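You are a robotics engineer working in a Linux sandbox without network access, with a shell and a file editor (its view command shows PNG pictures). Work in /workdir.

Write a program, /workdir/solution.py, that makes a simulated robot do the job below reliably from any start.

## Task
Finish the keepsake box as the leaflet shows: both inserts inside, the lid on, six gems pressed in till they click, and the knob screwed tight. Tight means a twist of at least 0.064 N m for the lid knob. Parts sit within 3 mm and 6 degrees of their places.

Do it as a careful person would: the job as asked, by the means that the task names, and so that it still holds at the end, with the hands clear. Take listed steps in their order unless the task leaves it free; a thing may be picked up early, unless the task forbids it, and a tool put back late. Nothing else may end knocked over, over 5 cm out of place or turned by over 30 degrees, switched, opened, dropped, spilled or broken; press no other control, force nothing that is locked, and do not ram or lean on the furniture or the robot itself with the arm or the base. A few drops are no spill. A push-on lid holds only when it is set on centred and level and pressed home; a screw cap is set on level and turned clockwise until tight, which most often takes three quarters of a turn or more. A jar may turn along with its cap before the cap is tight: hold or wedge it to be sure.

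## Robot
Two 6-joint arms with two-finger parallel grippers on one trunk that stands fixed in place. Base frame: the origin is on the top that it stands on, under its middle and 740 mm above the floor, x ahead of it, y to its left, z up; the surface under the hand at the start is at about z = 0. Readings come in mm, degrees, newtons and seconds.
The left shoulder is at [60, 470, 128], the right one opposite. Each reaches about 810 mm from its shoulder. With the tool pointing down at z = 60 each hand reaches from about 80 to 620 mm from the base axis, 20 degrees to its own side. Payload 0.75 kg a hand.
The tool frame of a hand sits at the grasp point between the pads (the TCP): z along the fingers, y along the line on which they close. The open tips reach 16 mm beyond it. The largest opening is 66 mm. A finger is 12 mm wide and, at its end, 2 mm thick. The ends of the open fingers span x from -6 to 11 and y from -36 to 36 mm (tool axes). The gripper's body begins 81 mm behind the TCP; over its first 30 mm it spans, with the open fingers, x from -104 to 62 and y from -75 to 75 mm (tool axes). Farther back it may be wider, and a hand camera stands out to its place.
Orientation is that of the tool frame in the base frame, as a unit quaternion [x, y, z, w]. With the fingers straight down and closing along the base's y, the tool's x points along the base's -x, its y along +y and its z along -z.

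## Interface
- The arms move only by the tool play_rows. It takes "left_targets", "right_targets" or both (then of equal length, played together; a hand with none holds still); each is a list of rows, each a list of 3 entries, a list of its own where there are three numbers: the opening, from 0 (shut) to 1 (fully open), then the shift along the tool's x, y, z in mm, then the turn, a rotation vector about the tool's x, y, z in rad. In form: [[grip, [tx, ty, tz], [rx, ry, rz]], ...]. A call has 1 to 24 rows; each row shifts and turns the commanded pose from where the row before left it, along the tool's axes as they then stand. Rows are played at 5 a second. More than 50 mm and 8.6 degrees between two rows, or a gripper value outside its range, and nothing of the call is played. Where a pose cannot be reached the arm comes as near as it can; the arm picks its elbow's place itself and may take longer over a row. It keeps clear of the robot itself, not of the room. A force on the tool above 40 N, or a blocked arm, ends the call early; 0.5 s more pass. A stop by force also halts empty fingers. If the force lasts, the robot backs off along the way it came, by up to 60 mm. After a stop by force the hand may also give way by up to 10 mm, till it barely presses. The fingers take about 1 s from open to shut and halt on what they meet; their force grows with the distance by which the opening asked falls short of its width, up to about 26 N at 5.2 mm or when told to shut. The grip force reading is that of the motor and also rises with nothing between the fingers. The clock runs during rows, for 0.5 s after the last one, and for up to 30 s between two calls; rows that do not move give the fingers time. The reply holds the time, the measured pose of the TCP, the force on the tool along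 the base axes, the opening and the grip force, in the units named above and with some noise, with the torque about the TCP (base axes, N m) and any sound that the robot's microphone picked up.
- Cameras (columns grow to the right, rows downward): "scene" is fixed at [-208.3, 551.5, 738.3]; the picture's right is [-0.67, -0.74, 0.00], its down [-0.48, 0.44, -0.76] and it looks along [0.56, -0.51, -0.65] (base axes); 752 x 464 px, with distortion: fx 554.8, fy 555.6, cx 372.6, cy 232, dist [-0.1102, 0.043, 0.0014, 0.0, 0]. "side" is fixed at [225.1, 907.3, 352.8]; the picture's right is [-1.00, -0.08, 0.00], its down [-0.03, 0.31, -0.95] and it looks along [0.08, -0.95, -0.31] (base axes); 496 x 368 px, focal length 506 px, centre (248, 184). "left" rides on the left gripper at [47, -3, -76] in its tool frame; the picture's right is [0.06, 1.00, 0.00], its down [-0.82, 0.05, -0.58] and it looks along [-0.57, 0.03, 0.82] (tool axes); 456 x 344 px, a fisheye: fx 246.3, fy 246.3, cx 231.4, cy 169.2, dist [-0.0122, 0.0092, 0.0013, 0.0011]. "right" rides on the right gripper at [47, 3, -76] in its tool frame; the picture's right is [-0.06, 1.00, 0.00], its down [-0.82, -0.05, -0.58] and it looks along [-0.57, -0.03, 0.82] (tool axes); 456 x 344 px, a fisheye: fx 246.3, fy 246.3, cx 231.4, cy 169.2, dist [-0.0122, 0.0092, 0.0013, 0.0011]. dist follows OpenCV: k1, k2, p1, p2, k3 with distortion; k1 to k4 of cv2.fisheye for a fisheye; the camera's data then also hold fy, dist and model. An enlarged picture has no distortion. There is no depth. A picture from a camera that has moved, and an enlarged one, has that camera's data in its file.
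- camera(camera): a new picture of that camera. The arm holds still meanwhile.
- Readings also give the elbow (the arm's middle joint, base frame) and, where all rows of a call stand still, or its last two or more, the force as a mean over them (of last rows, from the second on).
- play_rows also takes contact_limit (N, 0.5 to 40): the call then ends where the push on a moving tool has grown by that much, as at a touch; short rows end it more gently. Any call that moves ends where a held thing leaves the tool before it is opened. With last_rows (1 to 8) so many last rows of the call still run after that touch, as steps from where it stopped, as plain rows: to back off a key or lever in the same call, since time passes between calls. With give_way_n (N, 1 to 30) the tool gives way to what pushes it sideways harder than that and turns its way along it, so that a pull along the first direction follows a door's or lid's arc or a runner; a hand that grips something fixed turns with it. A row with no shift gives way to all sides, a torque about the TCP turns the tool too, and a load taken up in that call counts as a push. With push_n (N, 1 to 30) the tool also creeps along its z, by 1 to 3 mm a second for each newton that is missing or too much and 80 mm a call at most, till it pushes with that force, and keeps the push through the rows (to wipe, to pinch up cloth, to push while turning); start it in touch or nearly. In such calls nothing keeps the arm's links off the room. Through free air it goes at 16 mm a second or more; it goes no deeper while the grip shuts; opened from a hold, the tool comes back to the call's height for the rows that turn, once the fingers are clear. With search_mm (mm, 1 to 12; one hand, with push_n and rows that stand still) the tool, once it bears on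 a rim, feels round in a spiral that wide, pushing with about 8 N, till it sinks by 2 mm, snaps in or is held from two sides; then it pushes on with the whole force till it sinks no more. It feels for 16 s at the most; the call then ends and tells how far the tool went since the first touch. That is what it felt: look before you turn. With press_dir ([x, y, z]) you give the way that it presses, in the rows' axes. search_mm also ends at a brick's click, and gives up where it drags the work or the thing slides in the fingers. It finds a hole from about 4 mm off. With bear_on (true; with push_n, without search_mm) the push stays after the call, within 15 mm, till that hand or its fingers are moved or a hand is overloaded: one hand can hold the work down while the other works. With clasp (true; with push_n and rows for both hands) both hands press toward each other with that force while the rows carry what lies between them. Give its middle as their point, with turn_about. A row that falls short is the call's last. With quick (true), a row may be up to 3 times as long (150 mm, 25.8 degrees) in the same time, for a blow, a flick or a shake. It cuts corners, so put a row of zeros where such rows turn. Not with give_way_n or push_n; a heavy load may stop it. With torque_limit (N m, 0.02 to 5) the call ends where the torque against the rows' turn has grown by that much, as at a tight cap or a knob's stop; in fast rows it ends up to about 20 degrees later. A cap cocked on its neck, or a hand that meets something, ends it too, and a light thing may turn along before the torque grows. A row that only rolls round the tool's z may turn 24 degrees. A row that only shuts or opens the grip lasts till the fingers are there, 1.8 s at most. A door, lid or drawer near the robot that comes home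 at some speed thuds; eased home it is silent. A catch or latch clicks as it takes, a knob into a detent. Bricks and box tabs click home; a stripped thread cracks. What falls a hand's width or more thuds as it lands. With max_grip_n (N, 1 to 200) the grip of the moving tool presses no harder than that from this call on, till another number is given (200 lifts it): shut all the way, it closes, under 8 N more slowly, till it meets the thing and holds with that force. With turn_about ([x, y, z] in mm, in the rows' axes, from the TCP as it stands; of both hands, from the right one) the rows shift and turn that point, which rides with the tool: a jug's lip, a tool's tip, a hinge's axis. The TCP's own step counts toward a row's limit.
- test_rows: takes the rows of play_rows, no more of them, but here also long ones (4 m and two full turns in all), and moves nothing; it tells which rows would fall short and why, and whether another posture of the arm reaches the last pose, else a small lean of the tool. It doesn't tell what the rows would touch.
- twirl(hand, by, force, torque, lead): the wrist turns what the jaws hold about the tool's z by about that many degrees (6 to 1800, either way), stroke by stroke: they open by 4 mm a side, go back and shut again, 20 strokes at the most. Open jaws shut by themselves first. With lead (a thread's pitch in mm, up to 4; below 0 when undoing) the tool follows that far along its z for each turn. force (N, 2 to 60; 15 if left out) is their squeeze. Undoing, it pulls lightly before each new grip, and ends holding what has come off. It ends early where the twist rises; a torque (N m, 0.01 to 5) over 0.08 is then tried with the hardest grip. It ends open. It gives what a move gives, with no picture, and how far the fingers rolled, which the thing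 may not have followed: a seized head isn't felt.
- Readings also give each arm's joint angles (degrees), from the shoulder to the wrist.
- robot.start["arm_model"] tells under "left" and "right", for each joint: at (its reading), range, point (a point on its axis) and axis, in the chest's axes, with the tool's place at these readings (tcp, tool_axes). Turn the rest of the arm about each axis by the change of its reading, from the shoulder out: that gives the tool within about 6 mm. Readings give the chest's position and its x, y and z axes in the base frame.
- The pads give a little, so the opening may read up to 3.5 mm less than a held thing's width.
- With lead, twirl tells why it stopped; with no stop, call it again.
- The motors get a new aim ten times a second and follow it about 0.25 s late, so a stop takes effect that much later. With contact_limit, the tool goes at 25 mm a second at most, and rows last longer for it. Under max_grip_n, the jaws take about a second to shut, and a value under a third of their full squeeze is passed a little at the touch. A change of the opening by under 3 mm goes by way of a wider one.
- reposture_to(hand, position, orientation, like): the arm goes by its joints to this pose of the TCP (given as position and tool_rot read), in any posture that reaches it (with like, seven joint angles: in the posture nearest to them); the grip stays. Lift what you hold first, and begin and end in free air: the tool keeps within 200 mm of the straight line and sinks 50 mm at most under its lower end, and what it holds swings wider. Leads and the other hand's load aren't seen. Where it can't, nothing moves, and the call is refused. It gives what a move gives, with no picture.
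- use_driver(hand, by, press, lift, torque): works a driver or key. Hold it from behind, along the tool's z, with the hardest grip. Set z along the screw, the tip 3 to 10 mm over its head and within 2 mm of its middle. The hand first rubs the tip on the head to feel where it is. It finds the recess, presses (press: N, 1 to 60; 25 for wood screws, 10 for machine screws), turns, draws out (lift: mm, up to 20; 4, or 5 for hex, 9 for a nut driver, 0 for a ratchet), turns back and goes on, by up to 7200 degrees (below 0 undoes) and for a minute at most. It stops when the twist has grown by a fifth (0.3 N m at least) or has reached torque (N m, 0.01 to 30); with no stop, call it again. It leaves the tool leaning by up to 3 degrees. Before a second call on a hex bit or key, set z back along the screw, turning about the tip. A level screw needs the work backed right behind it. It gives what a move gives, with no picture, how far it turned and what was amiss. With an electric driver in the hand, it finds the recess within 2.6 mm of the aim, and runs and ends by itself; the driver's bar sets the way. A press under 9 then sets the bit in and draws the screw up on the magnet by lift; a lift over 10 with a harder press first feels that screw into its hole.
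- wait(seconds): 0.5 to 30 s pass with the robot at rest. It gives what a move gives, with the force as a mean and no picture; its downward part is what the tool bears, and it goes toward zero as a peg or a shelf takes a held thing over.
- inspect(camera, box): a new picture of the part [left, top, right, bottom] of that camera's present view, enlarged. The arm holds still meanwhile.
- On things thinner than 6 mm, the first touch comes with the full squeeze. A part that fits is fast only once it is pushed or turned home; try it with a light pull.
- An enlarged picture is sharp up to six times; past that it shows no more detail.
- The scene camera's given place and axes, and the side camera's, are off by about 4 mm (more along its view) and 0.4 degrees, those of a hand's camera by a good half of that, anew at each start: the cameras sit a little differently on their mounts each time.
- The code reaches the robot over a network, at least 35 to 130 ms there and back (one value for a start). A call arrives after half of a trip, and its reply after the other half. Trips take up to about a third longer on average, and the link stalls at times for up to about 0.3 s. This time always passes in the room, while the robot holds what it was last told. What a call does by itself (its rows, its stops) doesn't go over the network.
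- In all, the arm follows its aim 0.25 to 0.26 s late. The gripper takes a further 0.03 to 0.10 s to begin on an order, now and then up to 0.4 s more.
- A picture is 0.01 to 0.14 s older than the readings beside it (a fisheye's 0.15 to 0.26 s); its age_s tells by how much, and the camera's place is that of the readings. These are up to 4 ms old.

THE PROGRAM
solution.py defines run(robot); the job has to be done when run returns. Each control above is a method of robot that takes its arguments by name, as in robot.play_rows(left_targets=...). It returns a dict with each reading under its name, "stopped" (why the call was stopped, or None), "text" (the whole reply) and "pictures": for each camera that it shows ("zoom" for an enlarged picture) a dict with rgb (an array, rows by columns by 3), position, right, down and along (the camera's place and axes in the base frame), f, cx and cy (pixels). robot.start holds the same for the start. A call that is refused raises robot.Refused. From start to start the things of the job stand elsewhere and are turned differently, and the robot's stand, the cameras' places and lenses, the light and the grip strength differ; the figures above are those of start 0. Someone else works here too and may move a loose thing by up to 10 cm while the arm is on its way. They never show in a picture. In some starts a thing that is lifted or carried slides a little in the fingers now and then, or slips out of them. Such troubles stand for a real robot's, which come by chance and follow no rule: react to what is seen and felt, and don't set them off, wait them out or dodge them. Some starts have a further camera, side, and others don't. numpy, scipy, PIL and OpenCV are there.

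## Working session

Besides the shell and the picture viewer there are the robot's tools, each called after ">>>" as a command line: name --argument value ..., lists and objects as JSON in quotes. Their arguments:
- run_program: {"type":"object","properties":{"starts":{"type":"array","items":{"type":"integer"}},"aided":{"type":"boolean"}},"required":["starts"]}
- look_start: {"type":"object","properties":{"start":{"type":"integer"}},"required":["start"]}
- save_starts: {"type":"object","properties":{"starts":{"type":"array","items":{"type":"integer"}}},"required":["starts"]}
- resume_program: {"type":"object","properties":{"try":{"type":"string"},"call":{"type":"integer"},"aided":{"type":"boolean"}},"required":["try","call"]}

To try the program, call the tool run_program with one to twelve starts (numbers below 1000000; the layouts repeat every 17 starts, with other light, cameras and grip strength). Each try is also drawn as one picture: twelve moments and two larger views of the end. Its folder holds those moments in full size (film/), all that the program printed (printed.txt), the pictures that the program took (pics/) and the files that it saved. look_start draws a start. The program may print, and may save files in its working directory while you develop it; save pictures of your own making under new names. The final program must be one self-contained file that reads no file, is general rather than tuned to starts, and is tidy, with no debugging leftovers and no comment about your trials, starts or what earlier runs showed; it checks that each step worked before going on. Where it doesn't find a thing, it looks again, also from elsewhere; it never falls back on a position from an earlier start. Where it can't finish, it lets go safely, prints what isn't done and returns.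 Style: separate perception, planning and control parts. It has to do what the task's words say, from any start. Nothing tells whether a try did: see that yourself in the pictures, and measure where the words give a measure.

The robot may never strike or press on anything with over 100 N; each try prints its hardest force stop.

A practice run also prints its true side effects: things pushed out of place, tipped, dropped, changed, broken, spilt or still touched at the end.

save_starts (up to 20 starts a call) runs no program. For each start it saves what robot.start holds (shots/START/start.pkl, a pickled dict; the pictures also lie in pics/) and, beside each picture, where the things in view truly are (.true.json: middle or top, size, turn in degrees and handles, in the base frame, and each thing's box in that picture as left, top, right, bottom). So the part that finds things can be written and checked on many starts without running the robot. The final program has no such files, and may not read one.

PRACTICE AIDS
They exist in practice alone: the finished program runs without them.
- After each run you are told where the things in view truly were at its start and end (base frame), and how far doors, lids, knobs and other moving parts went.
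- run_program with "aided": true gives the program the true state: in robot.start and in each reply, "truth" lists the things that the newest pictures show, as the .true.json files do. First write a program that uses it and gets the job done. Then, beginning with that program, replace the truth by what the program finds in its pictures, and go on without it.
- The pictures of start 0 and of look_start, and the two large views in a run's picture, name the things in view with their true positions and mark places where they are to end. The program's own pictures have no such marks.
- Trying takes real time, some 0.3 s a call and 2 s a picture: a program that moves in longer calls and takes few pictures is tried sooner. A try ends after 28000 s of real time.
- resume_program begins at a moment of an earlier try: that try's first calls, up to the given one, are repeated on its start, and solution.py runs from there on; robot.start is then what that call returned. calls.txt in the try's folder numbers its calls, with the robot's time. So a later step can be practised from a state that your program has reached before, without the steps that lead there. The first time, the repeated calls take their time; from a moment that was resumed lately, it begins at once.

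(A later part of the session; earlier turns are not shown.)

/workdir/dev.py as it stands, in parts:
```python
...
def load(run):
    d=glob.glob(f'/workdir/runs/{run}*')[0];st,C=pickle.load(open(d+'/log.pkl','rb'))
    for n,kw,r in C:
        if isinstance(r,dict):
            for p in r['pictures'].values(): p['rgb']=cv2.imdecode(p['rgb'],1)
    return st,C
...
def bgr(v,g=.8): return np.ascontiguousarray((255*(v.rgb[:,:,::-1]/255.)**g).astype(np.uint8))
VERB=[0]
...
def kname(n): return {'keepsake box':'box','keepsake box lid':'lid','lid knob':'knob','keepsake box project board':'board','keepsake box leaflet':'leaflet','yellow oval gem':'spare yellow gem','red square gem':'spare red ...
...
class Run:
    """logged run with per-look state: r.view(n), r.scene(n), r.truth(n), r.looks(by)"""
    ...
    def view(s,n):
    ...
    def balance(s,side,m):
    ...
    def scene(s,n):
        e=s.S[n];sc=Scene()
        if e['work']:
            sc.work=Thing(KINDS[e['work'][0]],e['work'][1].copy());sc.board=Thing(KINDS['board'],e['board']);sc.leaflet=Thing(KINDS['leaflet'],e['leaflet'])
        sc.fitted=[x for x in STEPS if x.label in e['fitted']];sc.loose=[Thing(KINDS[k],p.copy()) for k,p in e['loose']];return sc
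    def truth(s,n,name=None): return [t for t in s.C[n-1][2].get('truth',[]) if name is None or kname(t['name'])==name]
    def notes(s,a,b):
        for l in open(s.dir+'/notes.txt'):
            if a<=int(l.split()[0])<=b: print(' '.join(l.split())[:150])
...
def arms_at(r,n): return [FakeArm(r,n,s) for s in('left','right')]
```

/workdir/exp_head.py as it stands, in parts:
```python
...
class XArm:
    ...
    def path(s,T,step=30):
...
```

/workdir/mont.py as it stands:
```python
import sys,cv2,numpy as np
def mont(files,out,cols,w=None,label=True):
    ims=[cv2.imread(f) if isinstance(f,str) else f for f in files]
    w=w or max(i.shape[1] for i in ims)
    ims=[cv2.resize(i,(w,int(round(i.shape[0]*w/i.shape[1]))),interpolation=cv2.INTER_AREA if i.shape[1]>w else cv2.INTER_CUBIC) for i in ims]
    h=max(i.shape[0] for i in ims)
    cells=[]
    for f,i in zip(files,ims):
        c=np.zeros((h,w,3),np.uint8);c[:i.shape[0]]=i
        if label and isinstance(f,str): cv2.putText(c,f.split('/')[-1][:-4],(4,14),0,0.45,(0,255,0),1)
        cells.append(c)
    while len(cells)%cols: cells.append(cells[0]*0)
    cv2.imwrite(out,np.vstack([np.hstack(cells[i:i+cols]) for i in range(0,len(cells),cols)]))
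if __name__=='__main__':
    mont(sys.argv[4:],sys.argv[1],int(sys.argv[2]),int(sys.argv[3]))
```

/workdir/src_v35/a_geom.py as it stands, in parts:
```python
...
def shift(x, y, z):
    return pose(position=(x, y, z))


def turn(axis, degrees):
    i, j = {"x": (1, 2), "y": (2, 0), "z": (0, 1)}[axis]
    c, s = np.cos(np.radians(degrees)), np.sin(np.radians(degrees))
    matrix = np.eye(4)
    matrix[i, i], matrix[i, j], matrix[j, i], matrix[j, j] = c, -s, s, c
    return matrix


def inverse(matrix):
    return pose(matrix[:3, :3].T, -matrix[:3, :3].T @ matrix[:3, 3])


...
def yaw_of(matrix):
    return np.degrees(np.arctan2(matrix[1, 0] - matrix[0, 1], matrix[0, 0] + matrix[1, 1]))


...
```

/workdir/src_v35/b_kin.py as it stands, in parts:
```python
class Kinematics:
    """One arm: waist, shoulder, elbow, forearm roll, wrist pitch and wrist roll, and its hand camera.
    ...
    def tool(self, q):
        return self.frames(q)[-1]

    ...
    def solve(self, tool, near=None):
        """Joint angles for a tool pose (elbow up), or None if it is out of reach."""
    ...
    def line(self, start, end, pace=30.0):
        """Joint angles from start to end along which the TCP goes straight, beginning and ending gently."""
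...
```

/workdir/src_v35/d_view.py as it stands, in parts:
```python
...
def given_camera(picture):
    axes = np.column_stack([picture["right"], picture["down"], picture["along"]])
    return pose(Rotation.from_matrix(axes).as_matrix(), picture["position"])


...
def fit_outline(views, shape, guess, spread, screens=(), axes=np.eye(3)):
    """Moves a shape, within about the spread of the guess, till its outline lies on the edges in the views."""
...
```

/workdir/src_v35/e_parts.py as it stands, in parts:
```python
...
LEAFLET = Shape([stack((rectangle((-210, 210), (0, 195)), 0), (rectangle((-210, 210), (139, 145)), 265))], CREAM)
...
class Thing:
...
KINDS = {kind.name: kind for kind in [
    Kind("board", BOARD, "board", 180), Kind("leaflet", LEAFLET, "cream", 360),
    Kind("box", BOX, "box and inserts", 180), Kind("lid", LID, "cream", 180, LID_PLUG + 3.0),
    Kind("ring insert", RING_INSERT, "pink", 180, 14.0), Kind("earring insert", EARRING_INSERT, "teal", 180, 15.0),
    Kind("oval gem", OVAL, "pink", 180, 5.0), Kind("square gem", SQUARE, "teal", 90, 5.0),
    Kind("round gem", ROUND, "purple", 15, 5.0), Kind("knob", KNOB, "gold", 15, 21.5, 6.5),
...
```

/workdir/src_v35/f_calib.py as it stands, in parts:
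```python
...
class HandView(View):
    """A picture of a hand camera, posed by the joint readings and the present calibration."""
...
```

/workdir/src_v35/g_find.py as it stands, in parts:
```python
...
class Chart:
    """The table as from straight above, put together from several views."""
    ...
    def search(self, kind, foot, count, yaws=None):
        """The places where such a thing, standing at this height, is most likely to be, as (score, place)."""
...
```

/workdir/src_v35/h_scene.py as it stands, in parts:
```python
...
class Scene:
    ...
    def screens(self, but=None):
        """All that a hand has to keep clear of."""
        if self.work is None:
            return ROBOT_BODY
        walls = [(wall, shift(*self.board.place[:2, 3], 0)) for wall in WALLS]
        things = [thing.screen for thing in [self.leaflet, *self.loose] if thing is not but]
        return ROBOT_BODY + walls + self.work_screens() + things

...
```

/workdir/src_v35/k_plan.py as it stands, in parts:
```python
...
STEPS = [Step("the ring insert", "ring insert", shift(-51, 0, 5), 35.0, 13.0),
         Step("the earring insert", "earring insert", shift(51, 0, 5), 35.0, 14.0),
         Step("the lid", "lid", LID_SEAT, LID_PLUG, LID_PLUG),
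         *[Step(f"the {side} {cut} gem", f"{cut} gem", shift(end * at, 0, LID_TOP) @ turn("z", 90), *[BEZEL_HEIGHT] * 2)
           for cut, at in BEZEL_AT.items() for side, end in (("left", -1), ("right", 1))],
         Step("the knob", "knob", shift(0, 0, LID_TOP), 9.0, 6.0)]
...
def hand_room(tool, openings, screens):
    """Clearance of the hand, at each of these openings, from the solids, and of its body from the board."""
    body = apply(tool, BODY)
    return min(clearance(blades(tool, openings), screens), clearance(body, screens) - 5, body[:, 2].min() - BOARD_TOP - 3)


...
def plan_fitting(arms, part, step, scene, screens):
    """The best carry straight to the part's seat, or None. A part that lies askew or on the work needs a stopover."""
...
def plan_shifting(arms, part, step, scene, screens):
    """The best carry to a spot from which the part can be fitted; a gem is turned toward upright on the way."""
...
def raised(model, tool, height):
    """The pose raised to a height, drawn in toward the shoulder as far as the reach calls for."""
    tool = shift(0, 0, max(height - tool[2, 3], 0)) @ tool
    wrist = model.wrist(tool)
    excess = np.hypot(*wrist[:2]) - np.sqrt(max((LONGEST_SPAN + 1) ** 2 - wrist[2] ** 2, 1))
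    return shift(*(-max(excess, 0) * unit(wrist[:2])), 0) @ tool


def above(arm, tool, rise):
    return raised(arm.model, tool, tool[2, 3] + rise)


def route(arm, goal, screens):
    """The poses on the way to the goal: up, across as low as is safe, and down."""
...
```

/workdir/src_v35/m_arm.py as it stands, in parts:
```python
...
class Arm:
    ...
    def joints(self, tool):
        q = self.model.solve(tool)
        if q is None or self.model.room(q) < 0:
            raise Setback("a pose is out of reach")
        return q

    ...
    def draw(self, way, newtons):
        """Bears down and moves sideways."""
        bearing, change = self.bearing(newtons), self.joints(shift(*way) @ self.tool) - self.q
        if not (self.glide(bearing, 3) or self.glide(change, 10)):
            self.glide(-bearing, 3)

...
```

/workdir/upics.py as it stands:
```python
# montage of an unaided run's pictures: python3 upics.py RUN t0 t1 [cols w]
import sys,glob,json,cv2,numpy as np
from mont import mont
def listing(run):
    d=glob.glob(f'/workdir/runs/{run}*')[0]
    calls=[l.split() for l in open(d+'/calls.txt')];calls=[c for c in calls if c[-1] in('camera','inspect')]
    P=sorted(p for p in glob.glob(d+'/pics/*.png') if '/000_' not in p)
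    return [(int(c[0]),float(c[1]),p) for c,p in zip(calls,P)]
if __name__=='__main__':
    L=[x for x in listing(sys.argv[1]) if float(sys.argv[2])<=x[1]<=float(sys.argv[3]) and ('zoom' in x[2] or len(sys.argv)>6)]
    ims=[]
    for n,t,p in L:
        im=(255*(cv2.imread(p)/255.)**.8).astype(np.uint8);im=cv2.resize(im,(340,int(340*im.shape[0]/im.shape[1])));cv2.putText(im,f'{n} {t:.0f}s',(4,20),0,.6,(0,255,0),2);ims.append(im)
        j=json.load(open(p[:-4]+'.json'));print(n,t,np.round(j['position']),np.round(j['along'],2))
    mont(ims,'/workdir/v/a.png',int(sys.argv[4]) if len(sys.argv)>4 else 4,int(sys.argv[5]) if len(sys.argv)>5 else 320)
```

```bash
cd /workdir && sed -n '29,76p;260,322p;354,357p' src/k_plan.py | grep -v "^$"; sed -n '/def line/,/^$/p' src/b_kin.py; sed -n '/def move/,/^$/p' src/m_arm.py
```

```text
def hand_points():
    """Points on one shut finger, and on the gripper's body with its cameras, in the tool frame."""
    back = np.r_[0:30:4, 30:73:7]
    half, inner, outer = (np.interp(back, (0, 30, 72), row) for row in ((5.2, 15.2, 29), (0, 1.5, 4), (1.6, 11.4, 27)))
    blade = np.vstack([np.c_[half * share, y, -back] for share in np.linspace(-1, 1, 5) for y in (inner, outer)])
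    blocks = [((-30, 30), (-75, 75), (-111, -81)), ((30, 64), (-20, 20), (-111, -66)),
              ((-106, -30), (-30, 30), (-150, -92)), ((-50, 50), (-45, 45), (-230, -111))]
    grids = [np.meshgrid(*[np.linspace(a, b, 2 + (b - a) // 22) for a, b in ranges]) for ranges in blocks]
    return apply(TIPS, blade), np.vstack([np.stack(grid, -1).reshape(-1, 3) for grid in grids])
BLADE, BODY = hand_points()
def blades(tool, openings):
    return apply(tool, np.vstack([(BLADE + [0, gap / 2, 0]) * [1, side, 1] for gap in openings for side in (-1, 1)]))
def clearance(points, screens):
    """How far the points stay from the nearest of these solids, roughly, up to 50 mm."""
    least = 50.0
    for solid, place in screens:
        local = apply(inverse(place), points)
        near = (local > solid.vertices.min(axis=0) - abs(least)) & (local < solid.vertices.max(axis=0) + abs(least))
        if near.all(axis=1).any():
            least = min(least, (local[near.all(axis=1)] @ solid.planes[:, :3].T + solid.planes[:, 3]).max(axis=1).min())
    return least
def hand_room(tool, openings, screens):
    """Clearance of the hand, at each of these openings, from the solids, and of its body from the board."""
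    body = apply(tool, BODY)
    return min(clearance(blades(tool, openings), screens), clearance(body, screens) - 5, body[:, 2].min() - BOARD_TOP - 3)
def strain(arm, tool):
    """How awkward a pose is for an arm, or None if it can't work there."""
    model = arm.model
    q, span = model.solve(tool), np.linalg.norm(model.wrist(tool))
    if q is None or span > LONGEST_SPAN or model.room(q) < 8 or abs(q[3]) > 100 or q[4] < 20:
        return None
    if span < 300 and np.linalg.norm(apply(tool, BODY) - model.shoulder, axis=1).min() < SHOULDER_ROOM:
        return None
    if any(np.abs(q - barred).max() < 8 for barred in arm.barred):
        return None
    elbow = max(60 - q[2], 3 * (48 - q[2]), 2 * (q[2] - 140), 0)
    return elbow / 10 + max(25 - model.room(q), 0) / 10 + max(30 - q[4], 0) / 5 + abs(q[5]) / 400
def vantages(arms, thing, screens, lean, away, height, headings=range(0, 360, 15)):
    """Poses of an open hand that look at a thing from so far away and so high, as (cost, arm, tool), best first."""
    found = []
    for arm in arms:
        for heading in headings:
            attitude = turn("z", heading) @ turn("y", 180 + lean)
            eye = thing.middle + apply(turn("z", heading), (-away, 0, height))
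            tool = shift(*(eye - apply(attitude, arm.model.mount[:3, 3]))) @ attitude
            cost = strain(arm, tool)
            room = hand_room(tool, (FULL_OPENING,), screens) if cost is not None else 0
            if room > 8:
                for solid, place in screens:
                    sight = apply(inverse(place), eye), apply(inverse(place), thing.points + 2 * UP)
                    cost += 10 * solid.crossed(*sight).mean() + 2 * solid.crossed(*sight, 3, beyond=True).mean()
                cost += max(25 - room, 0) / 8 + np.abs(arm.model.solve(tool) - arm.q).sum() / 300 + 3 * arm.parked
                found.append((cost, arm, tool))
    return sorted(found, key=lambda vantage: vantage[0])
def top_vantage(arms, thing, screens, failures=0):
    """A pose for a look from above: the best, and after failures another. Far things are seen at more of a slant."""
    height = 125 + thing.kind.size[0] / 2
    for lean, away in ((0, 0.3), (-15, 0.6), (-30, 1.0)):
        found = vantages(arms, thing, screens, lean, away * height, height)
        if found:
            return found[4 * (failures % 3) % len(found)][1:]
    raise Setback(f"no hand gets a look at the {thing.kind.name}")
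def seat_vantages(arms, thing, work, screens):
    """Poses for two looks at a part on the work: from above and at a slant, both across the work."""
    size = 0.75 if thing.kind.small else 1.0
    across = [yaw_of(work.place) + side + extra for side in (-90, 90) for extra in range(-45, 46, 15)]
    for lean, away, height in ((0, 20, 170), (-25, 150, 140)):
        for _, arm, tool in vantages(arms, thing, screens, lean, away * size, height * size, across)[:1]:
            yield arm, tool
def side_vantage(arms, thing, screens, earlier):
    """The best pose for a low look from a new side, or None: broadside to an oval, and askew to a square."""
    fresh = [heading for heading in range(0, 360, 15) if all(
        apply(turn("z", heading), (1, 0, 0)) @ unit(thing.middle - view.eye) < 0.8 for view in earlier)]
    period, yaw = thing.kind.period, np.degrees(np.arctan2(*thing.place[1::-1, 0]))
    low, high = {180: (53, 90), 90: (17, 36)}.get(period, (0, 90))
    for headings in [heading for heading in fresh if low <= abs(wrapped(heading - yaw, period)) <= high], fresh:
        for cost, arm, tool in vantages(arms, thing, screens, -45, 220, 65, headings)[:1]:
            if cost < 9 or headings is fresh:
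                return arm, tool
    return None
def raised(model, tool, height):
    """The pose raised to a height, drawn in toward the shoulder as far as the reach calls for."""
    tool = shift(0, 0, max(height - tool[2, 3], 0)) @ tool
    wrist = model.wrist(tool)
    excess = np.hypot(*wrist[:2]) - np.sqrt(max((LONGEST_SPAN + 1) ** 2 - wrist[2] ** 2, 1))
    return shift(*(-max(excess, 0) * unit(wrist[:2])), 0) @ tool
def above(arm, tool, rise):
    return raised(arm.model, tool, tool[2, 3] + rise)
def park_pose(side):
    return shift(230, 400 if side == "left" else -400, 220) @ turn("y", 180)
    def line(self, start, end, pace=30.0):
        """Joint angles from start to end along which the TCP goes straight, beginning and ending gently."""
        begin, finish = self.tool(start)[:3, 3], self.tool(end)[:3, 3]
        swing = np.abs(end - start)
        count = int(max(np.linalg.norm(finish - begin) / pace, (swing[0] + swing[3:].sum()) / 7)) + 1
        speeds = np.r_[0.3, 0.7, np.ones(count - 1), 0.7, 0.3]
        path = []
        for share in np.cumsum(speeds) / speeds.sum():
            between = start + share * (end - start)
            q = self.solve(pose(self.tool(between)[:3, :3], begin + share * (finish - begin)), near=between)
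            path.append(between if q is None else q)
        return path
    def move(self, *tools, pace=30.0):
        """Goes straight through these poses and comes to rest."""
        path = [self.aim]
        for tool in tools:
            path += self.model.line(path[-1], self.joints(tool), pace)
        if self.play(path[1:] + path[-1:] * 2):
            raise Setback("the hand was stopped on its way")
```

```bash
cd /workdir && export OMP_NUM_THREADS=1 && cat > t112.py <<'E'
from dev import *
from upics import listing
r=Run('038_start413');L=listing('037_start413')
n0=max(r.S);arms={a.side:a for a in arms_at(r,n0)};sc0=r.scene(n0)
NOM={s:Kinematics(r.st,s) for s in arms}
print('leaflet est',sc0.leaflet.place[:3,3],yaw_of(sc0.leaflet.place))
def pic(p):
    j=json.load(open(p[:-4]+'.json'));j['rgb']=cv2.imread(p)[:,:,::-1].copy();return j
def q_of(j,side):
    m=NOM[side];return m.solve(given_camera(j)@inverse(m.mount))
for s,a in arms.items(): a.model.balance=r.balance(s,None)
# surveys
groups=[];
for n,t,p in L:
    if 'zoom' in p: continue
    if not groups or t-groups[-1][-1][1]>30: groups.append([])
    groups[-1].append((n,t,p))
for g in groups:
    V=[]
    for n,t,p in g:
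        side='left' if 'left' in p else 'right';j=pic(p);V.append(HandView(j,arms[side].model,q_of(j,side),66))
    ch=Chart(V);f=ch.search(KINDS['leaflet'],0,3,np.arange(-126,-53,2))
    print(g[0][:2],len(g),[(round(float(s),2),p[:2,3].round(),round(yaw_of(p))) for s,p in f])
P={n:pic(p) for n,t,p in L if 505<=n<=535}
for n,j in P.items(): print(n,{s:(None if q_of(j,s) is None else q_of(j,s).round()) for s in arms})
E
python3 t112.py
```

```text
leaflet est [514.   6.   0.] -90.0
(5, 12.9) 10 [(0.46, array([514.,   4.]), -90), (0.25, array([212., 130.]), -92), (0.22, array([ 206., -206.]), -92)]
(72, 173.7) 10 [(0.45, array([514.,   6.]), -90), (0.37, array([214., 130.]), -92), (0.09, array([ 60., -22.]), -120)]
(128, 311.8) 10 [(0.46, array([514.,   4.]), -90), (0.3, array([216., 212.]), -92), (0.26, array([618., 298.]), -126)]
(178, 440.2) 10 [(0.46, array([514.,   4.]), -90), (0.32, array([214., 190.]), -92), (0.12, array([ 204., -350.]), -90)]
(406, 1006.6) 10 [(0.45, array([514.,   4.]), -90), (0.32, array([214., 118.]), -90), (0.13, array([ 206., -350.]), -90)]
507 {'left': None, 'right': array([22., 28., 79.,  1., 71.,  5.])}
510 {'left': None, 'right': array([ -12.,   32.,   90.,   46.,   76., -121.])}
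515 {'left': None, 'right': array([ 54.,  40.,  74., -40.,  87., 123.])}
518 {'left': None, 'right': array([ 54.,   7., 130., -67.,  45., 119.])}
522 {'left': None, 'right': array([18., 42., 58.,  9., 95., 12.])}
525 {'left': None, 'right': array([18., 45., 58.,  8., 93., 11.])}
531 {'left': None, 'right': array([ 19.,  54.,  41.,   7., 112.,  14.])}
```

```bash
cd /workdir && export OMP_NUM_THREADS=1 && cat > t113.py <<'E'
from dev import *
from upics import listing
r=Run('038_start413');L=listing('037_start413')
n0=max(r.S);arms={a.side:a for a in arms_at(r,n0)};sc=r.scene(n0);sc.work.place=shift(258,-24,42)@turn('z',-120)
m0=Kinematics(r.st,'right');a=arms['right'];m=a.model
Q={n:m0.solve(given_camera(json.load(open(p[:-4]+'.json')))@inverse(m0.mount)) for n,t,p in L if 495<=n<=545}
N=list(Q);VERB[0]=1
for i,j in zip(N,N[1:]):
    if Q[i] is None or Q[j] is None: continue
    a.aim=a.q=Q[i];R=route(a,m.tool(Q[j]),sc.screens());path=[a.aim]
    for t in R: path+=m.line(path[-1],a.joints(t))
    c=[hand_room(m.tool(q),(66,),[sc.leaflet.screen]) for q in path];k=int(np.argmin(c))
    jump=np.abs(np.diff(path,axis=0)).max()
    print(i,j,len(path),'min room %.0f'%c[k],'at',k,path[k].round(),m.tool(path[k])[:3,3].round(),'jump %.0f'%jump,[t[:3,3].round() for t in R])
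E
python3 t113.py; sed -n '/def play/,/^$/p;/def rows/,/^$/p' src/m_arm.py; sed -n '/def solve/,/^$/p' src/b_kin.py
```

```text
495 498 6 min room 45 at 0 [68. 17. 91.  0. 72.  6.] [228. -80. 107.] jump 2 [array([231., -74.,  98.])]
498 507 25 min room 26 at 18 [22. 25. 76.  1. 77.  5.] [ 503. -291.  115.] jump 4 [array([231., -74., 115.]), array([ 509., -296.,  115.]), array([ 509., -296.,   72.])]
507 510 44 min room 33 at 5 [22. 26. 74.  1. 78.  5.] [ 509. -296.  115.] jump 4 [array([ 509., -296.,  115.]), array([ 512., -430.,  115.]), array([ 512., -430.,   54.])]
   # route 145 19.65
510 515 73 min room 23 at 41 [ 27.  31.  62.  -5. 103.  19.] [ 469. -287.  145.] jump 4 [array([ 512., -430.,  145.]), array([ 437., -183.,  145.]), array([ 437., -183.,   56.])]
515 518 28 min room 45 at 0 [ 54.  40.  74. -40.  87. 123.] [ 437. -183.   56.] jump 6 [array([ 437., -183.,  115.]), array([ 376., -263.,  115.]), array([ 376., -263.,   58.])]
518 522 53 min room 21 at 52 [18. 42. 58.  9. 95. 12.] [ 514. -294.   71.] jump 3 [array([ 376., -263.,  115.]), array([ 514., -294.,  115.]), array([ 514., -294.,   71.])]
522 525 6 min room 13 at 3 [18. 44. 58.  8. 93. 11.] [ 518. -296.   51.] jump 1 [array([ 521., -297.,   41.])]
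   # route 160 -inf
525 531 8 min room 10 at 7 [ 19.  54.  41.   7. 112.  14.] [ 512. -301.   54.] jump 4 [array([ 512., -301.,   54.])]
    def play(self, path, **options):
        """Goes through a list of joint angles; tells whether it was stopped.

    def solve(self, tool, near=None):
        """Joint angles for a tool pose (elbow up), or None if it is out of reach."""
        wrist = self.wrist(tool)
        span = np.linalg.norm(wrist)
        bend = (span ** 2 - self.upper ** 2 - self.fore ** 2) / (2 * self.upper * self.fore)
        if abs(bend) >= 1:
            return None
        bend = np.arccos(bend)
        rise = np.arcsin(wrist[2] / span) + np.arctan2(self.fore * np.sin(bend), self.upper + self.fore * np.cos(bend))
        q = np.zeros(6)
        q[:3] = np.degrees([np.arctan2(wrist[1], wrist[0]), np.pi / 2 - rise, bend]) + [0, -self.crook, self.crook]
        forearm = turn("z", q[0]) @ turn("y", q[1] + q[2] - 90)
        local = forearm[:3, :3].T @ tool[:3, :3] @ turn("y", -90)[:3, :3]
        q[3:] = np.degrees([np.arctan2(local[1, 0], -local[2, 0]), np.arccos(np.clip(local[0, 0], -1, 1)),
                            np.arctan2(local[0, 1], local[0, 2])])
        q -= self.offsets
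        if near is not None:
            q[5] = near[5] + wrapped(q[5] - near[5])
        return q
```

```bash
cd /workdir && export OMP_NUM_THREADS=1 && rm -f v/a.png && cat > t114.py <<'E'
from dev import *
from upics import listing
r=Run('038_start413');L=listing('037_start413')
n0=max(r.S);arms={a.side:a for a in arms_at(r,n0)};sc=r.scene(n0)
m0=Kinematics(r.st,'right');m=arms['right'].model;ims=[]
for n,t,p in L:
    if n==510:
        j=json.load(open(p[:-4]+'.json'));j['rgb']=cv2.imread(p)[:,:,::-1].copy()
        v=HandView(j,m,m0.solve(given_camera(j)@inverse(m0.mount)),66);ims.append(draw(v,LEAFLET,sc.leaflet.place,bgr(v)))
ims+=[cv2.imread(f'runs/037_start413/film/{f}') for f in('09_1335s.png',)]
mont(ims,'v/a.png',2,600)
print([(n,t) for n,t,p in L if 525<n<580])
E
python3 t114.py; sed -n 523,545p runs/037_start413/calls.txt | tr '\n' ';' | sed 's/ s play_rows//g'; sed -n '/def play/,/def move/p' src/m_arm.py | grep -v '^$'
```

```text
[(531, 1323.8), (542, 1361.3), (546, 1374.4), (551, 1396.2), (553, 1400.5), (560, 1415.8), (572, 1453.9), (576, 1467.1)]
523 1308.4;524 1311.6;525 1311.7 s inspect;526 1316.1;527 1318.1;528 1319.9;529 1321.3;530 1323.7;531 1323.8 s inspect;532 1329.6;533 1334.8;534 1339.0;535 1341.0;536 1342.6;537 1344.4;538 1347.0;539 1352.6;540 1355.8;541 1361.2;542 1361.3 s inspect;543 1367.5;544 1372.9;545 1374.3;    def play(self, path, **options):
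        """Goes through a list of joint angles; tells whether it was stopped.
        A goal that proves out of reach, or blocked, is barred from later plans. A load that is lost is a setback.
        """
        poses = [self.motors.tool(q) for q in [self.aim, *path]]
        steps = [inverse(before) @ after for before, after in zip(poses, poses[1:])]
        rows = [[self.opening / FULL_OPENING, step[:3, 3].tolist(), difference(step, np.eye(4))[3:].tolist()]
                for step in steps]
        self.settled = False
        for first in range(0, len(rows), 24):
            reply = self.call(self.robot.play_rows, **{self.side + "_targets": rows[first:first + 24]}, **options)
            self.read(reply)
            short = "out of reach" in reply["text"] or "leant on" in reply["text"]
            self.barred += [path[-1]] * short
            stopped = short or bool(reply["stopped"])
            self.aim = self.q.copy() if stopped else np.array(path[:first + 24][-1])
            self.check_load(gone="left the tool" in str(reply["stopped"]))
            if stopped:
                return True
        return False
    def check_load(self, gone):
        """Keeps the load's pose up to date. One that has slipped but is still pinched stays a load, to be put down."""
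        load = self.load
        if load:
            load.part.place = self.tool @ inverse(load.hold)
            if gone or self.width < load.width - 4:
                load.width, self.load = self.width, None if gone or self.width < 3 else load
                raise Setback(f"the {load.part.kind.name} slipped {'in' if self.load else 'out of'} the fingers")
    def joints(self, tool):
        q = self.model.solve(tool)
        if q is None or self.model.room(q) < 0:
            raise Setback("a pose is out of reach")
        return q
    def move(self, *tools, pace=30.0):
```

View /workdir/v/a.png

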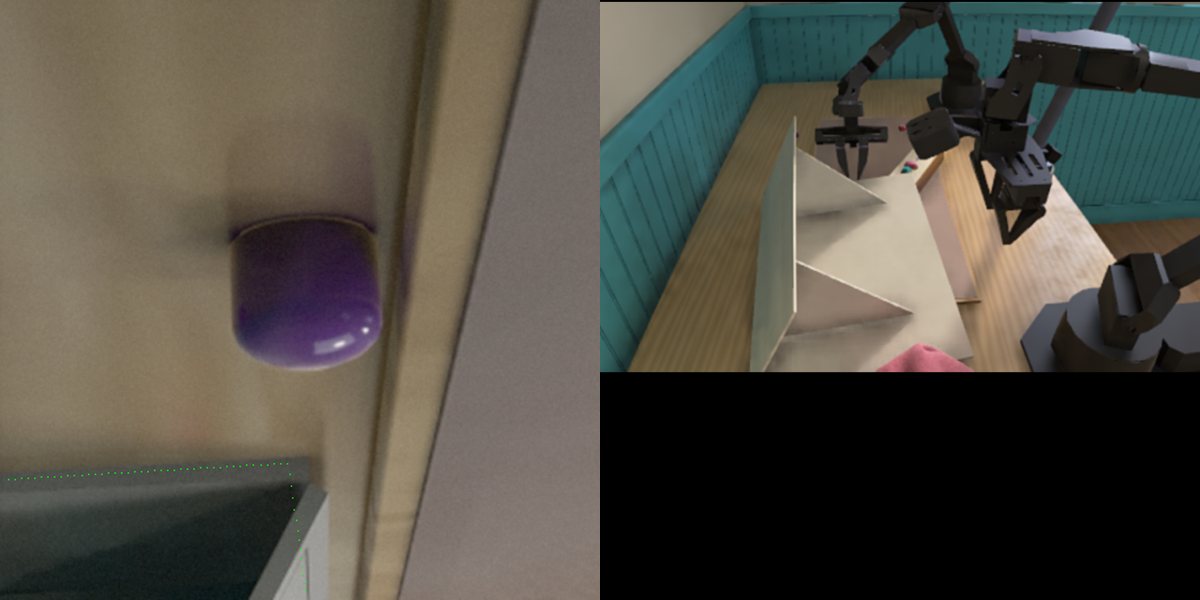

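```bash
cd /workdir && export OMP_NUM_THREADS=1 && cat > t115.py <<'E'
from dev import *
from upics import listing
r=Run('038_start413');L=listing('037_start413')
n0=max(r.S);arms={a.side:a for a in arms_at(r,n0)};sc=r.scene(n0);sc.work.place=shift(258,-24,42)@turn('z',-120)
sc.fitted=STEPS[:7];print([s.label for s in STEPS[7:9]])
m0=Kinematics(r.st,'right');a=arms['right'];m=a.model
Q={n:m0.solve(given_camera(json.load(open(p[:-4]+'.json')))@inverse(m0.mount)) for n,t,p in L if 495<=n<=545}
print('limits',m.low,m.high,'542 tool',Q[542] is not None and m.tool(Q[542])[:3,3], json.load(open([p for n,t,p in L if n==542][0][:-4]+'.json'))['position'])
part=Thing(KINDS['round gem'],shift(512,-294,0));sc.loose=[part,Thing(KINDS['round gem'],shift(556,-279,0)),Thing(KINDS['spare yellow gem'],shift(320,-223,8)),Thing(KINDS['spare red gem'],shift(265,-278,8)),Thing(KINDS['knob'],shift(417,-452,0))]
a.q=a.aim=Q[518];sit=list(arms.values()),part,STEPS[7],sc,sc.screens(part)
plan=plan_fitting(*sit) or plan_shifting(*sit)
print(plan.arm.side,plan.grasp.yaw,plan.grasp.lean,plan.final,plan.place[:3,3],yaw_of(plan.place))
here=above(a,part.place@plan.grasp.hold,40);a.aim=a.q=m.solve(here);print(a.q,Q[531])
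class Ld: pass
a.load=Ld();a.load.hold=plan.grasp.hold;a.load.part=part
goal=above(a,plan.place@plan.grasp.hold,30);VERB[0]=1
for h in (88,115,145,180,220): print(h,[m.solve(raised(m,e,h)) for e in(here,goal)])
R=route(a,goal,sc.screens(part));path=[a.aim]
for t in R: path+=m.line(path[-1],a.joints(t))
c=[hand_room(m.tool(q),(66,),[sc.leaflet.screen]) for q in path];print(len(R),len(path),np.round(c[::4]))
E
python3 t115.py; grep -h " route " runs/0{24,26,28,35,38}_*/notes.txt | awk '{v=$4; if (v=="-inf") a++; else if (v<0) b++; else if (v<8) c++; else d++} END {print "inf",a,"neg",b,"<8",c,"ok",d}'
```

```text
['the left round gem', 'the right round gem']
limits [-175. -104.    2. -175. -105. -175.] [175.  70. 178. 175. 126. 175.] 542 tool False [368.2, 76.5, 164.2]
right 0 15 False [380.31  29.99   8.  ] -90.00000000000001
[19.86 42.38 58.52  4.85 92.5  18.6 ] [ 18.84  54.17  40.95   6.51 112.23  14.15]
88 [array([19.86, 41.27, 55.13,  4.89, 96.98, 18.98]), array([ 54.87,  42.59,  52.73,   9.19,  71.85, 142.11])]
115 [array([ 19.86,  40.73,  50.93,   4.96, 101.7 ,  19.4 ]), array([ 54.87,  42.18,  48.31,   8.98,  76.62, 142.9 ])]
145 [array([ 19.86,  40.93,  44.84,   5.1 , 107.57,  19.93]), array([ 54.87,  42.61,  41.78,   8.82,  82.64, 143.85])]
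180 [array([ 19.86,  42.92,  34.44,   5.42, 115.94,  20.76]), array([ 54.87,  45.36,  29.91,   8.77,  91.66, 145.25])]
220 [array([ 19.86,  42.58,  27.1 ,   5.87, 123.58,  21.64]), array([ 54.87,  42.58,  27.1 ,   8.85,  97.18, 146.1 ])]
   # route 145 16.86
3 43 [10. 36. 37. 25. 27. 45. 45. 45. 45. 45. 45.]
inf  neg 3 <8 1 ok 97
```

```bash
cd /workdir && export OMP_NUM_THREADS=1
python3 -c "
from dev import *
r=Run('038_start413')
L=[l for l in open(r.dir+'/notes.txt') if 'found' not in l and 'poised' not in l]
i=[k for k,l in enumerate(L) if 'PLAN the ring' in l][0];j=[k for k,l in enumerate(L) if 'examine earring' in l][0]
for l in L[i:j]: print(' '.join(l.split())[:120])
for n in range(40,72):
    if r.C[n-1][2]['pictures']: print(n,[(t['centre'],t['yaw'],t['tilt']) for t in r.truth(n) if kname(t['name']) in('box','ring insert')])
"; sed -n '/def rise/,/^$/p;/def slide/,/^$/p' src/m_arm.py; sed -n '/^def plan_unwedging/,/^$/p' src/k_plan.py
```

```text
26 PLAN the ring insert left 180 0 True 8.07 [374.1 34.4 13. ] 0.00
29 fit box 0.81 0.65 522 [ 1.28 -1.48 -2.1 0.34 -0.07 -0.06]
31 fit ring insert 0.62 0.58 140 [-2.38 19.5 3.37 0.02 -0.01 0.24]
33 fit ring insert 0.48 0.34 309 [-0.39 0.52 -1.14 0.28 0.1 -0.01]
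37 lowered [ 0.08 0.03 0.58 -0.29 0.02 0.23]
38 gripped 45.10 46.00
40 fit ring insert 0.45 0.41 140 [-2.39 10.1 -1.39 0.79 0.19 0.61]
40 hold [10.45 0.25 2.37 -0.08 1.08 -0.38] 45.10
43 fit ring insert 0.51 0.45 137 [ 0.13 6.15 1.13 -1.59 0.01 -0.57]
43 hold [16.56 0.24 1.04 -0.09 -0.52 0.18] 45.10
43 fit box 0.71 0.70 725 [ 0.11 -0.03 -0.03 -0.03 -0.08 0.05]
51 entry [-0.29 0.14 -1.85 0.1 0. 0.23]
53 sunk [-0.01 -0.39 1.12 0.27 0.16 0.23]
54 slid [-0.82 -1.87 -0.09 -0.31 -0.11 -0.13]
55 slid [-0.38 0.1 0.44 -0.47 -0.28 -0.1 ]
59 down [ 0.84 2.86 0.52 0.66 0.5 -0.11]
67 tie [0.78 0.74] [ 0.13 0.66 -1.47] [ 1.95 0.59 -0.29]
67 seated ring insert [0.2] 0.2335177
67 SEATED? the ring insert False [370.0, 6.0, 44.0] 23 -90.00
67 SETBACK the ring insert the ring insert isn't in its seat
91 work 0.68 0.62 [373.65 -16.71 7.97] -91.16
98 tie [0.75 0.56] [ 0.75 -1.19 -1.85] [-0.59 -1.84 -1.45]
98 seated ring insert [0.13] 0.16712782
98 SEATED? the ring insert False [370.0, 6.0, 44.0] 23 -90.00
101 examine ring insert left [0.38] [14.81]
101 SETBACK the ring insert what was taken for the ring insert is something else, or lies upside down
123 work 0.71 0.65 [373.08 -16.87 8.07] -91.29
128 tie [0.76 0.72] [ 2.01 -0.83 -1.06] [ 3.43 -0.93 -0.5 ]
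128 seated ring insert [0.25] 0.24020195
128 SEATED? the ring insert False [370.0, 6.0, 44.0] 23 -90.00
131 examine ring insert left [0.65] [26.23]
131 lies [376.63 2.17 47.01] 26.23 88.40
131 PLAN the ring insert right 0 -24 False 22.47 [284.55 27.44 8. ] 0.00
134 fit ring insert 0.54 0.45 154 [-4.55 0.13 0.81 0.3 4.19 -0.95]
136 fit ring insert 0.51 0.43 306 [-0.7 0.61 -1.71 1.04 1.48 0.42]
138 lowered [ 0.39 0.48 -0.29 -1.49 -1.61 -0.36]
139 gripped 44.90 46.00
141 fit ring insert 0.67 0.62 160 [ 0.47 0.77 -1.65 0.85 0.21 0.28]
141 hold [-1.51 1.37 0.75 -1.85 -2.31 -0.66] 44.90
141 route 145 28.05
146 set down [-0.19 0.04 1.89 0.14 -0.1 -0.09]
150 examine ring insert right [0.8] [0.57]
150 lies [284.52 27.85 20. ] 0.57 59.62
150 PLAN the ring insert left 180 0 True 8.29 [376.04 33.28 12.05] 0.16
153 fit box 0.79 0.64 521 [-1.08 -0.4 -2.07 0.53 -0.11 0.34]
155 fit ring insert 0.69 0.58 188 [ 2.88 -2.35 1.06 0.24 -0.32 -0.23]
157 fit ring insert 0.69 0.60 376 [ 0.01 0.05 0.1 0.3 -0.34 0.16]
159 lowered [ 0.25 0.4 -0.13 -0.46 -0.03 -0.35]
160 gripped 44.80 46.00
162 fit ring insert 0.72 0.60 183 [ 0.29 -0.05 -0.17 1.75 -1.45 -0.17]
162 hold [-0.17 0.12 0.01 -0.09 2.63 -0.26] 44.80
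165 fit ring insert 0.70 0.57 179 [-0.25 -0.03 0.86 -0.36 -0. -0.28]
165 hold [-0.25 -0.13 -0.84 -0.09 2.26 0.02] 44.80
165 fit box 0.77 0.58 716 [ 0.21 0.05 -0.13 0.08 -0.19 0.08]
168 entry [-0.12 0.65 -2.01 0.22 0.09 0.03]
170 sunk [-0.33 0.08 -1.34 0.39 0.4 0.04]
171 slid [ 1.02 -2.53 -1.21 -0.18 -0.36 -0.28]
172 slid [-1.38 -0.05 -0.24 0.07 0.05 -0.12]
178 down [-0.98 1.66 1.86 0.56 0.35 -0.1 ]
187 tie [0.9 0.76] [-0.64 4.36 -1.36] [ 1.22 3.78 -0.8 ]
187 seated ring insert [0.57] 6.2348656e-05
187 SEATED? the ring insert True [368.0, 42.0, 26.0] 0 -90.00
40 [([224.0, 68.0, 53.0], -74.0, 2), ([370.0, -13.0, 28.0], -90.0, 0)]
43 [([369.0, -1.0, 69.0], -90.0, 2), ([370.0, -13.0, 28.0], -90.0, 0)]
65 [([370.0, 6.0, 44.0], -90.0, 23), ([370.0, -13.0, 28.0], -90.0, 0)]
67 [([370.0, 6.0, 44.0], -90.0, 23), ([370.0, -13.0, 28.0], -90.0, 0)]
71 [([370.0, 6.0, 44.0], -90.0, 23), ([370.0, -13.0, 28.0], -90.0, 0)]
    def rise(self, height, pace=15.0):
        self.move(raised(self.model, self.model.tool(self.aim), self.tool[2, 3] + height), pace=pace)

    def slide(self, tool):
        """Moves by a few mm to a pose, or against what is in the way; each joint is led by what its friction takes."""
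        goal = self.joints(tool)
        self.glide(goal + self.FRICTION * np.tanh((goal - self.q) / 0.2) - self.aim, 5)
        note("slid", d6(self.tool, tool))
        for _ in range(3):
            if np.linalg.norm((self.tool - tool)[:2, 3]) > 1.5:
                self.glide(0.8 * (goal - self.q), 3)
                note("slid", d6(self.tool, tool))

def plan_unwedging(arms, part, scene):
    """An arm, the pose of its shut fingertips on the high end of an insert in the box, and a short way downhill."""
    if not part.kind.name.endswith("insert"):
        raise Setback(f"no hand can take the {part.kind.name} where it lies")
    spot = apply(part.place, (np.copysign(30, part.place[2, 0]), 0, min(top for _, top in part.shape.tops)))
    slope = part.place[:3, 2] * (1, 1, 0)
    arm, touch = plan_touch(arms, shift(*spot), FINGERTIPS_DOWN, [scene.leaflet.screen] + scene.rims())
    return arm, touch, 5 * slope / max(np.linalg.norm(slope), 0.1)
```

```bash
cd /workdir && export OMP_NUM_THREADS=1 && rm -f v/a.png && cat > t116.py <<'E'
from dev import *
r=Run('038_start413');ims=[];K=KINDS['ring insert']
for n in (26,31,33,40,43):
    v=r.view(n);t=r.truth(n,'ring insert')[0]
    P=shift(*t['centre'])@turn('z',t['yaw'])@shift(0,0,-12)
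    out=[]
    for dx in range(-28,29,7):
        f=fit_outline([v],K.shape,P@shift(dx,0,0),[4,4,1.8,.7,.7,3]);out.append('%+.0f:%.2f/%.2f'%((inverse(P)@f.place)[0,3],f.support,f.weakest))
    print(n,' '.join(out))
    ims.append(draw(v,K.shape,[x for x in r.scene(n).loose if x.kind is K][0].place,bgr(v)))
mont(ims,'v/a.png',5,256)
E
python3 t116.py
```

```text
26 -28:0.39/0.00 -18:0.53/0.44 -18:0.53/0.44 +2:0.67/0.57 +2:0.68/0.60 +2:0.68/0.60 +22:0.38/0.30 +22:0.38/0.30 +22:0.38/0.27
31 -34:0.48/0.43 -16:0.54/0.49 -15:0.53/0.47 -15:0.53/0.46 +5:0.61/0.46 +5:0.63/0.49 +5:0.64/0.50 +25:0.45/0.42 +25:0.45/0.41
33 -34:0.40/0.37 -18:0.52/0.44 -17:0.40/0.25 -13:0.37/0.26 +5:0.60/0.51 +7:0.58/0.38 +7:0.57/0.38 +20:0.35/0.00 +29:0.63/0.52
40 -31:0.43/0.39 -18:0.41/0.20 -14:0.44/0.28 +1:0.53/0.35 +5:0.69/0.55 +5:0.66/0.50 +9:0.59/0.54 +18:0.35/0.00 +31:0.49/0.44
43 -31:0.50/0.42 -15:0.38/0.17 -14:0.40/0.24 -6:0.39/0.16 +6:0.59/0.48 +8:0.69/0.53 +8:0.67/0.52 +19:0.38/0.08 +32:0.54/0.50
```

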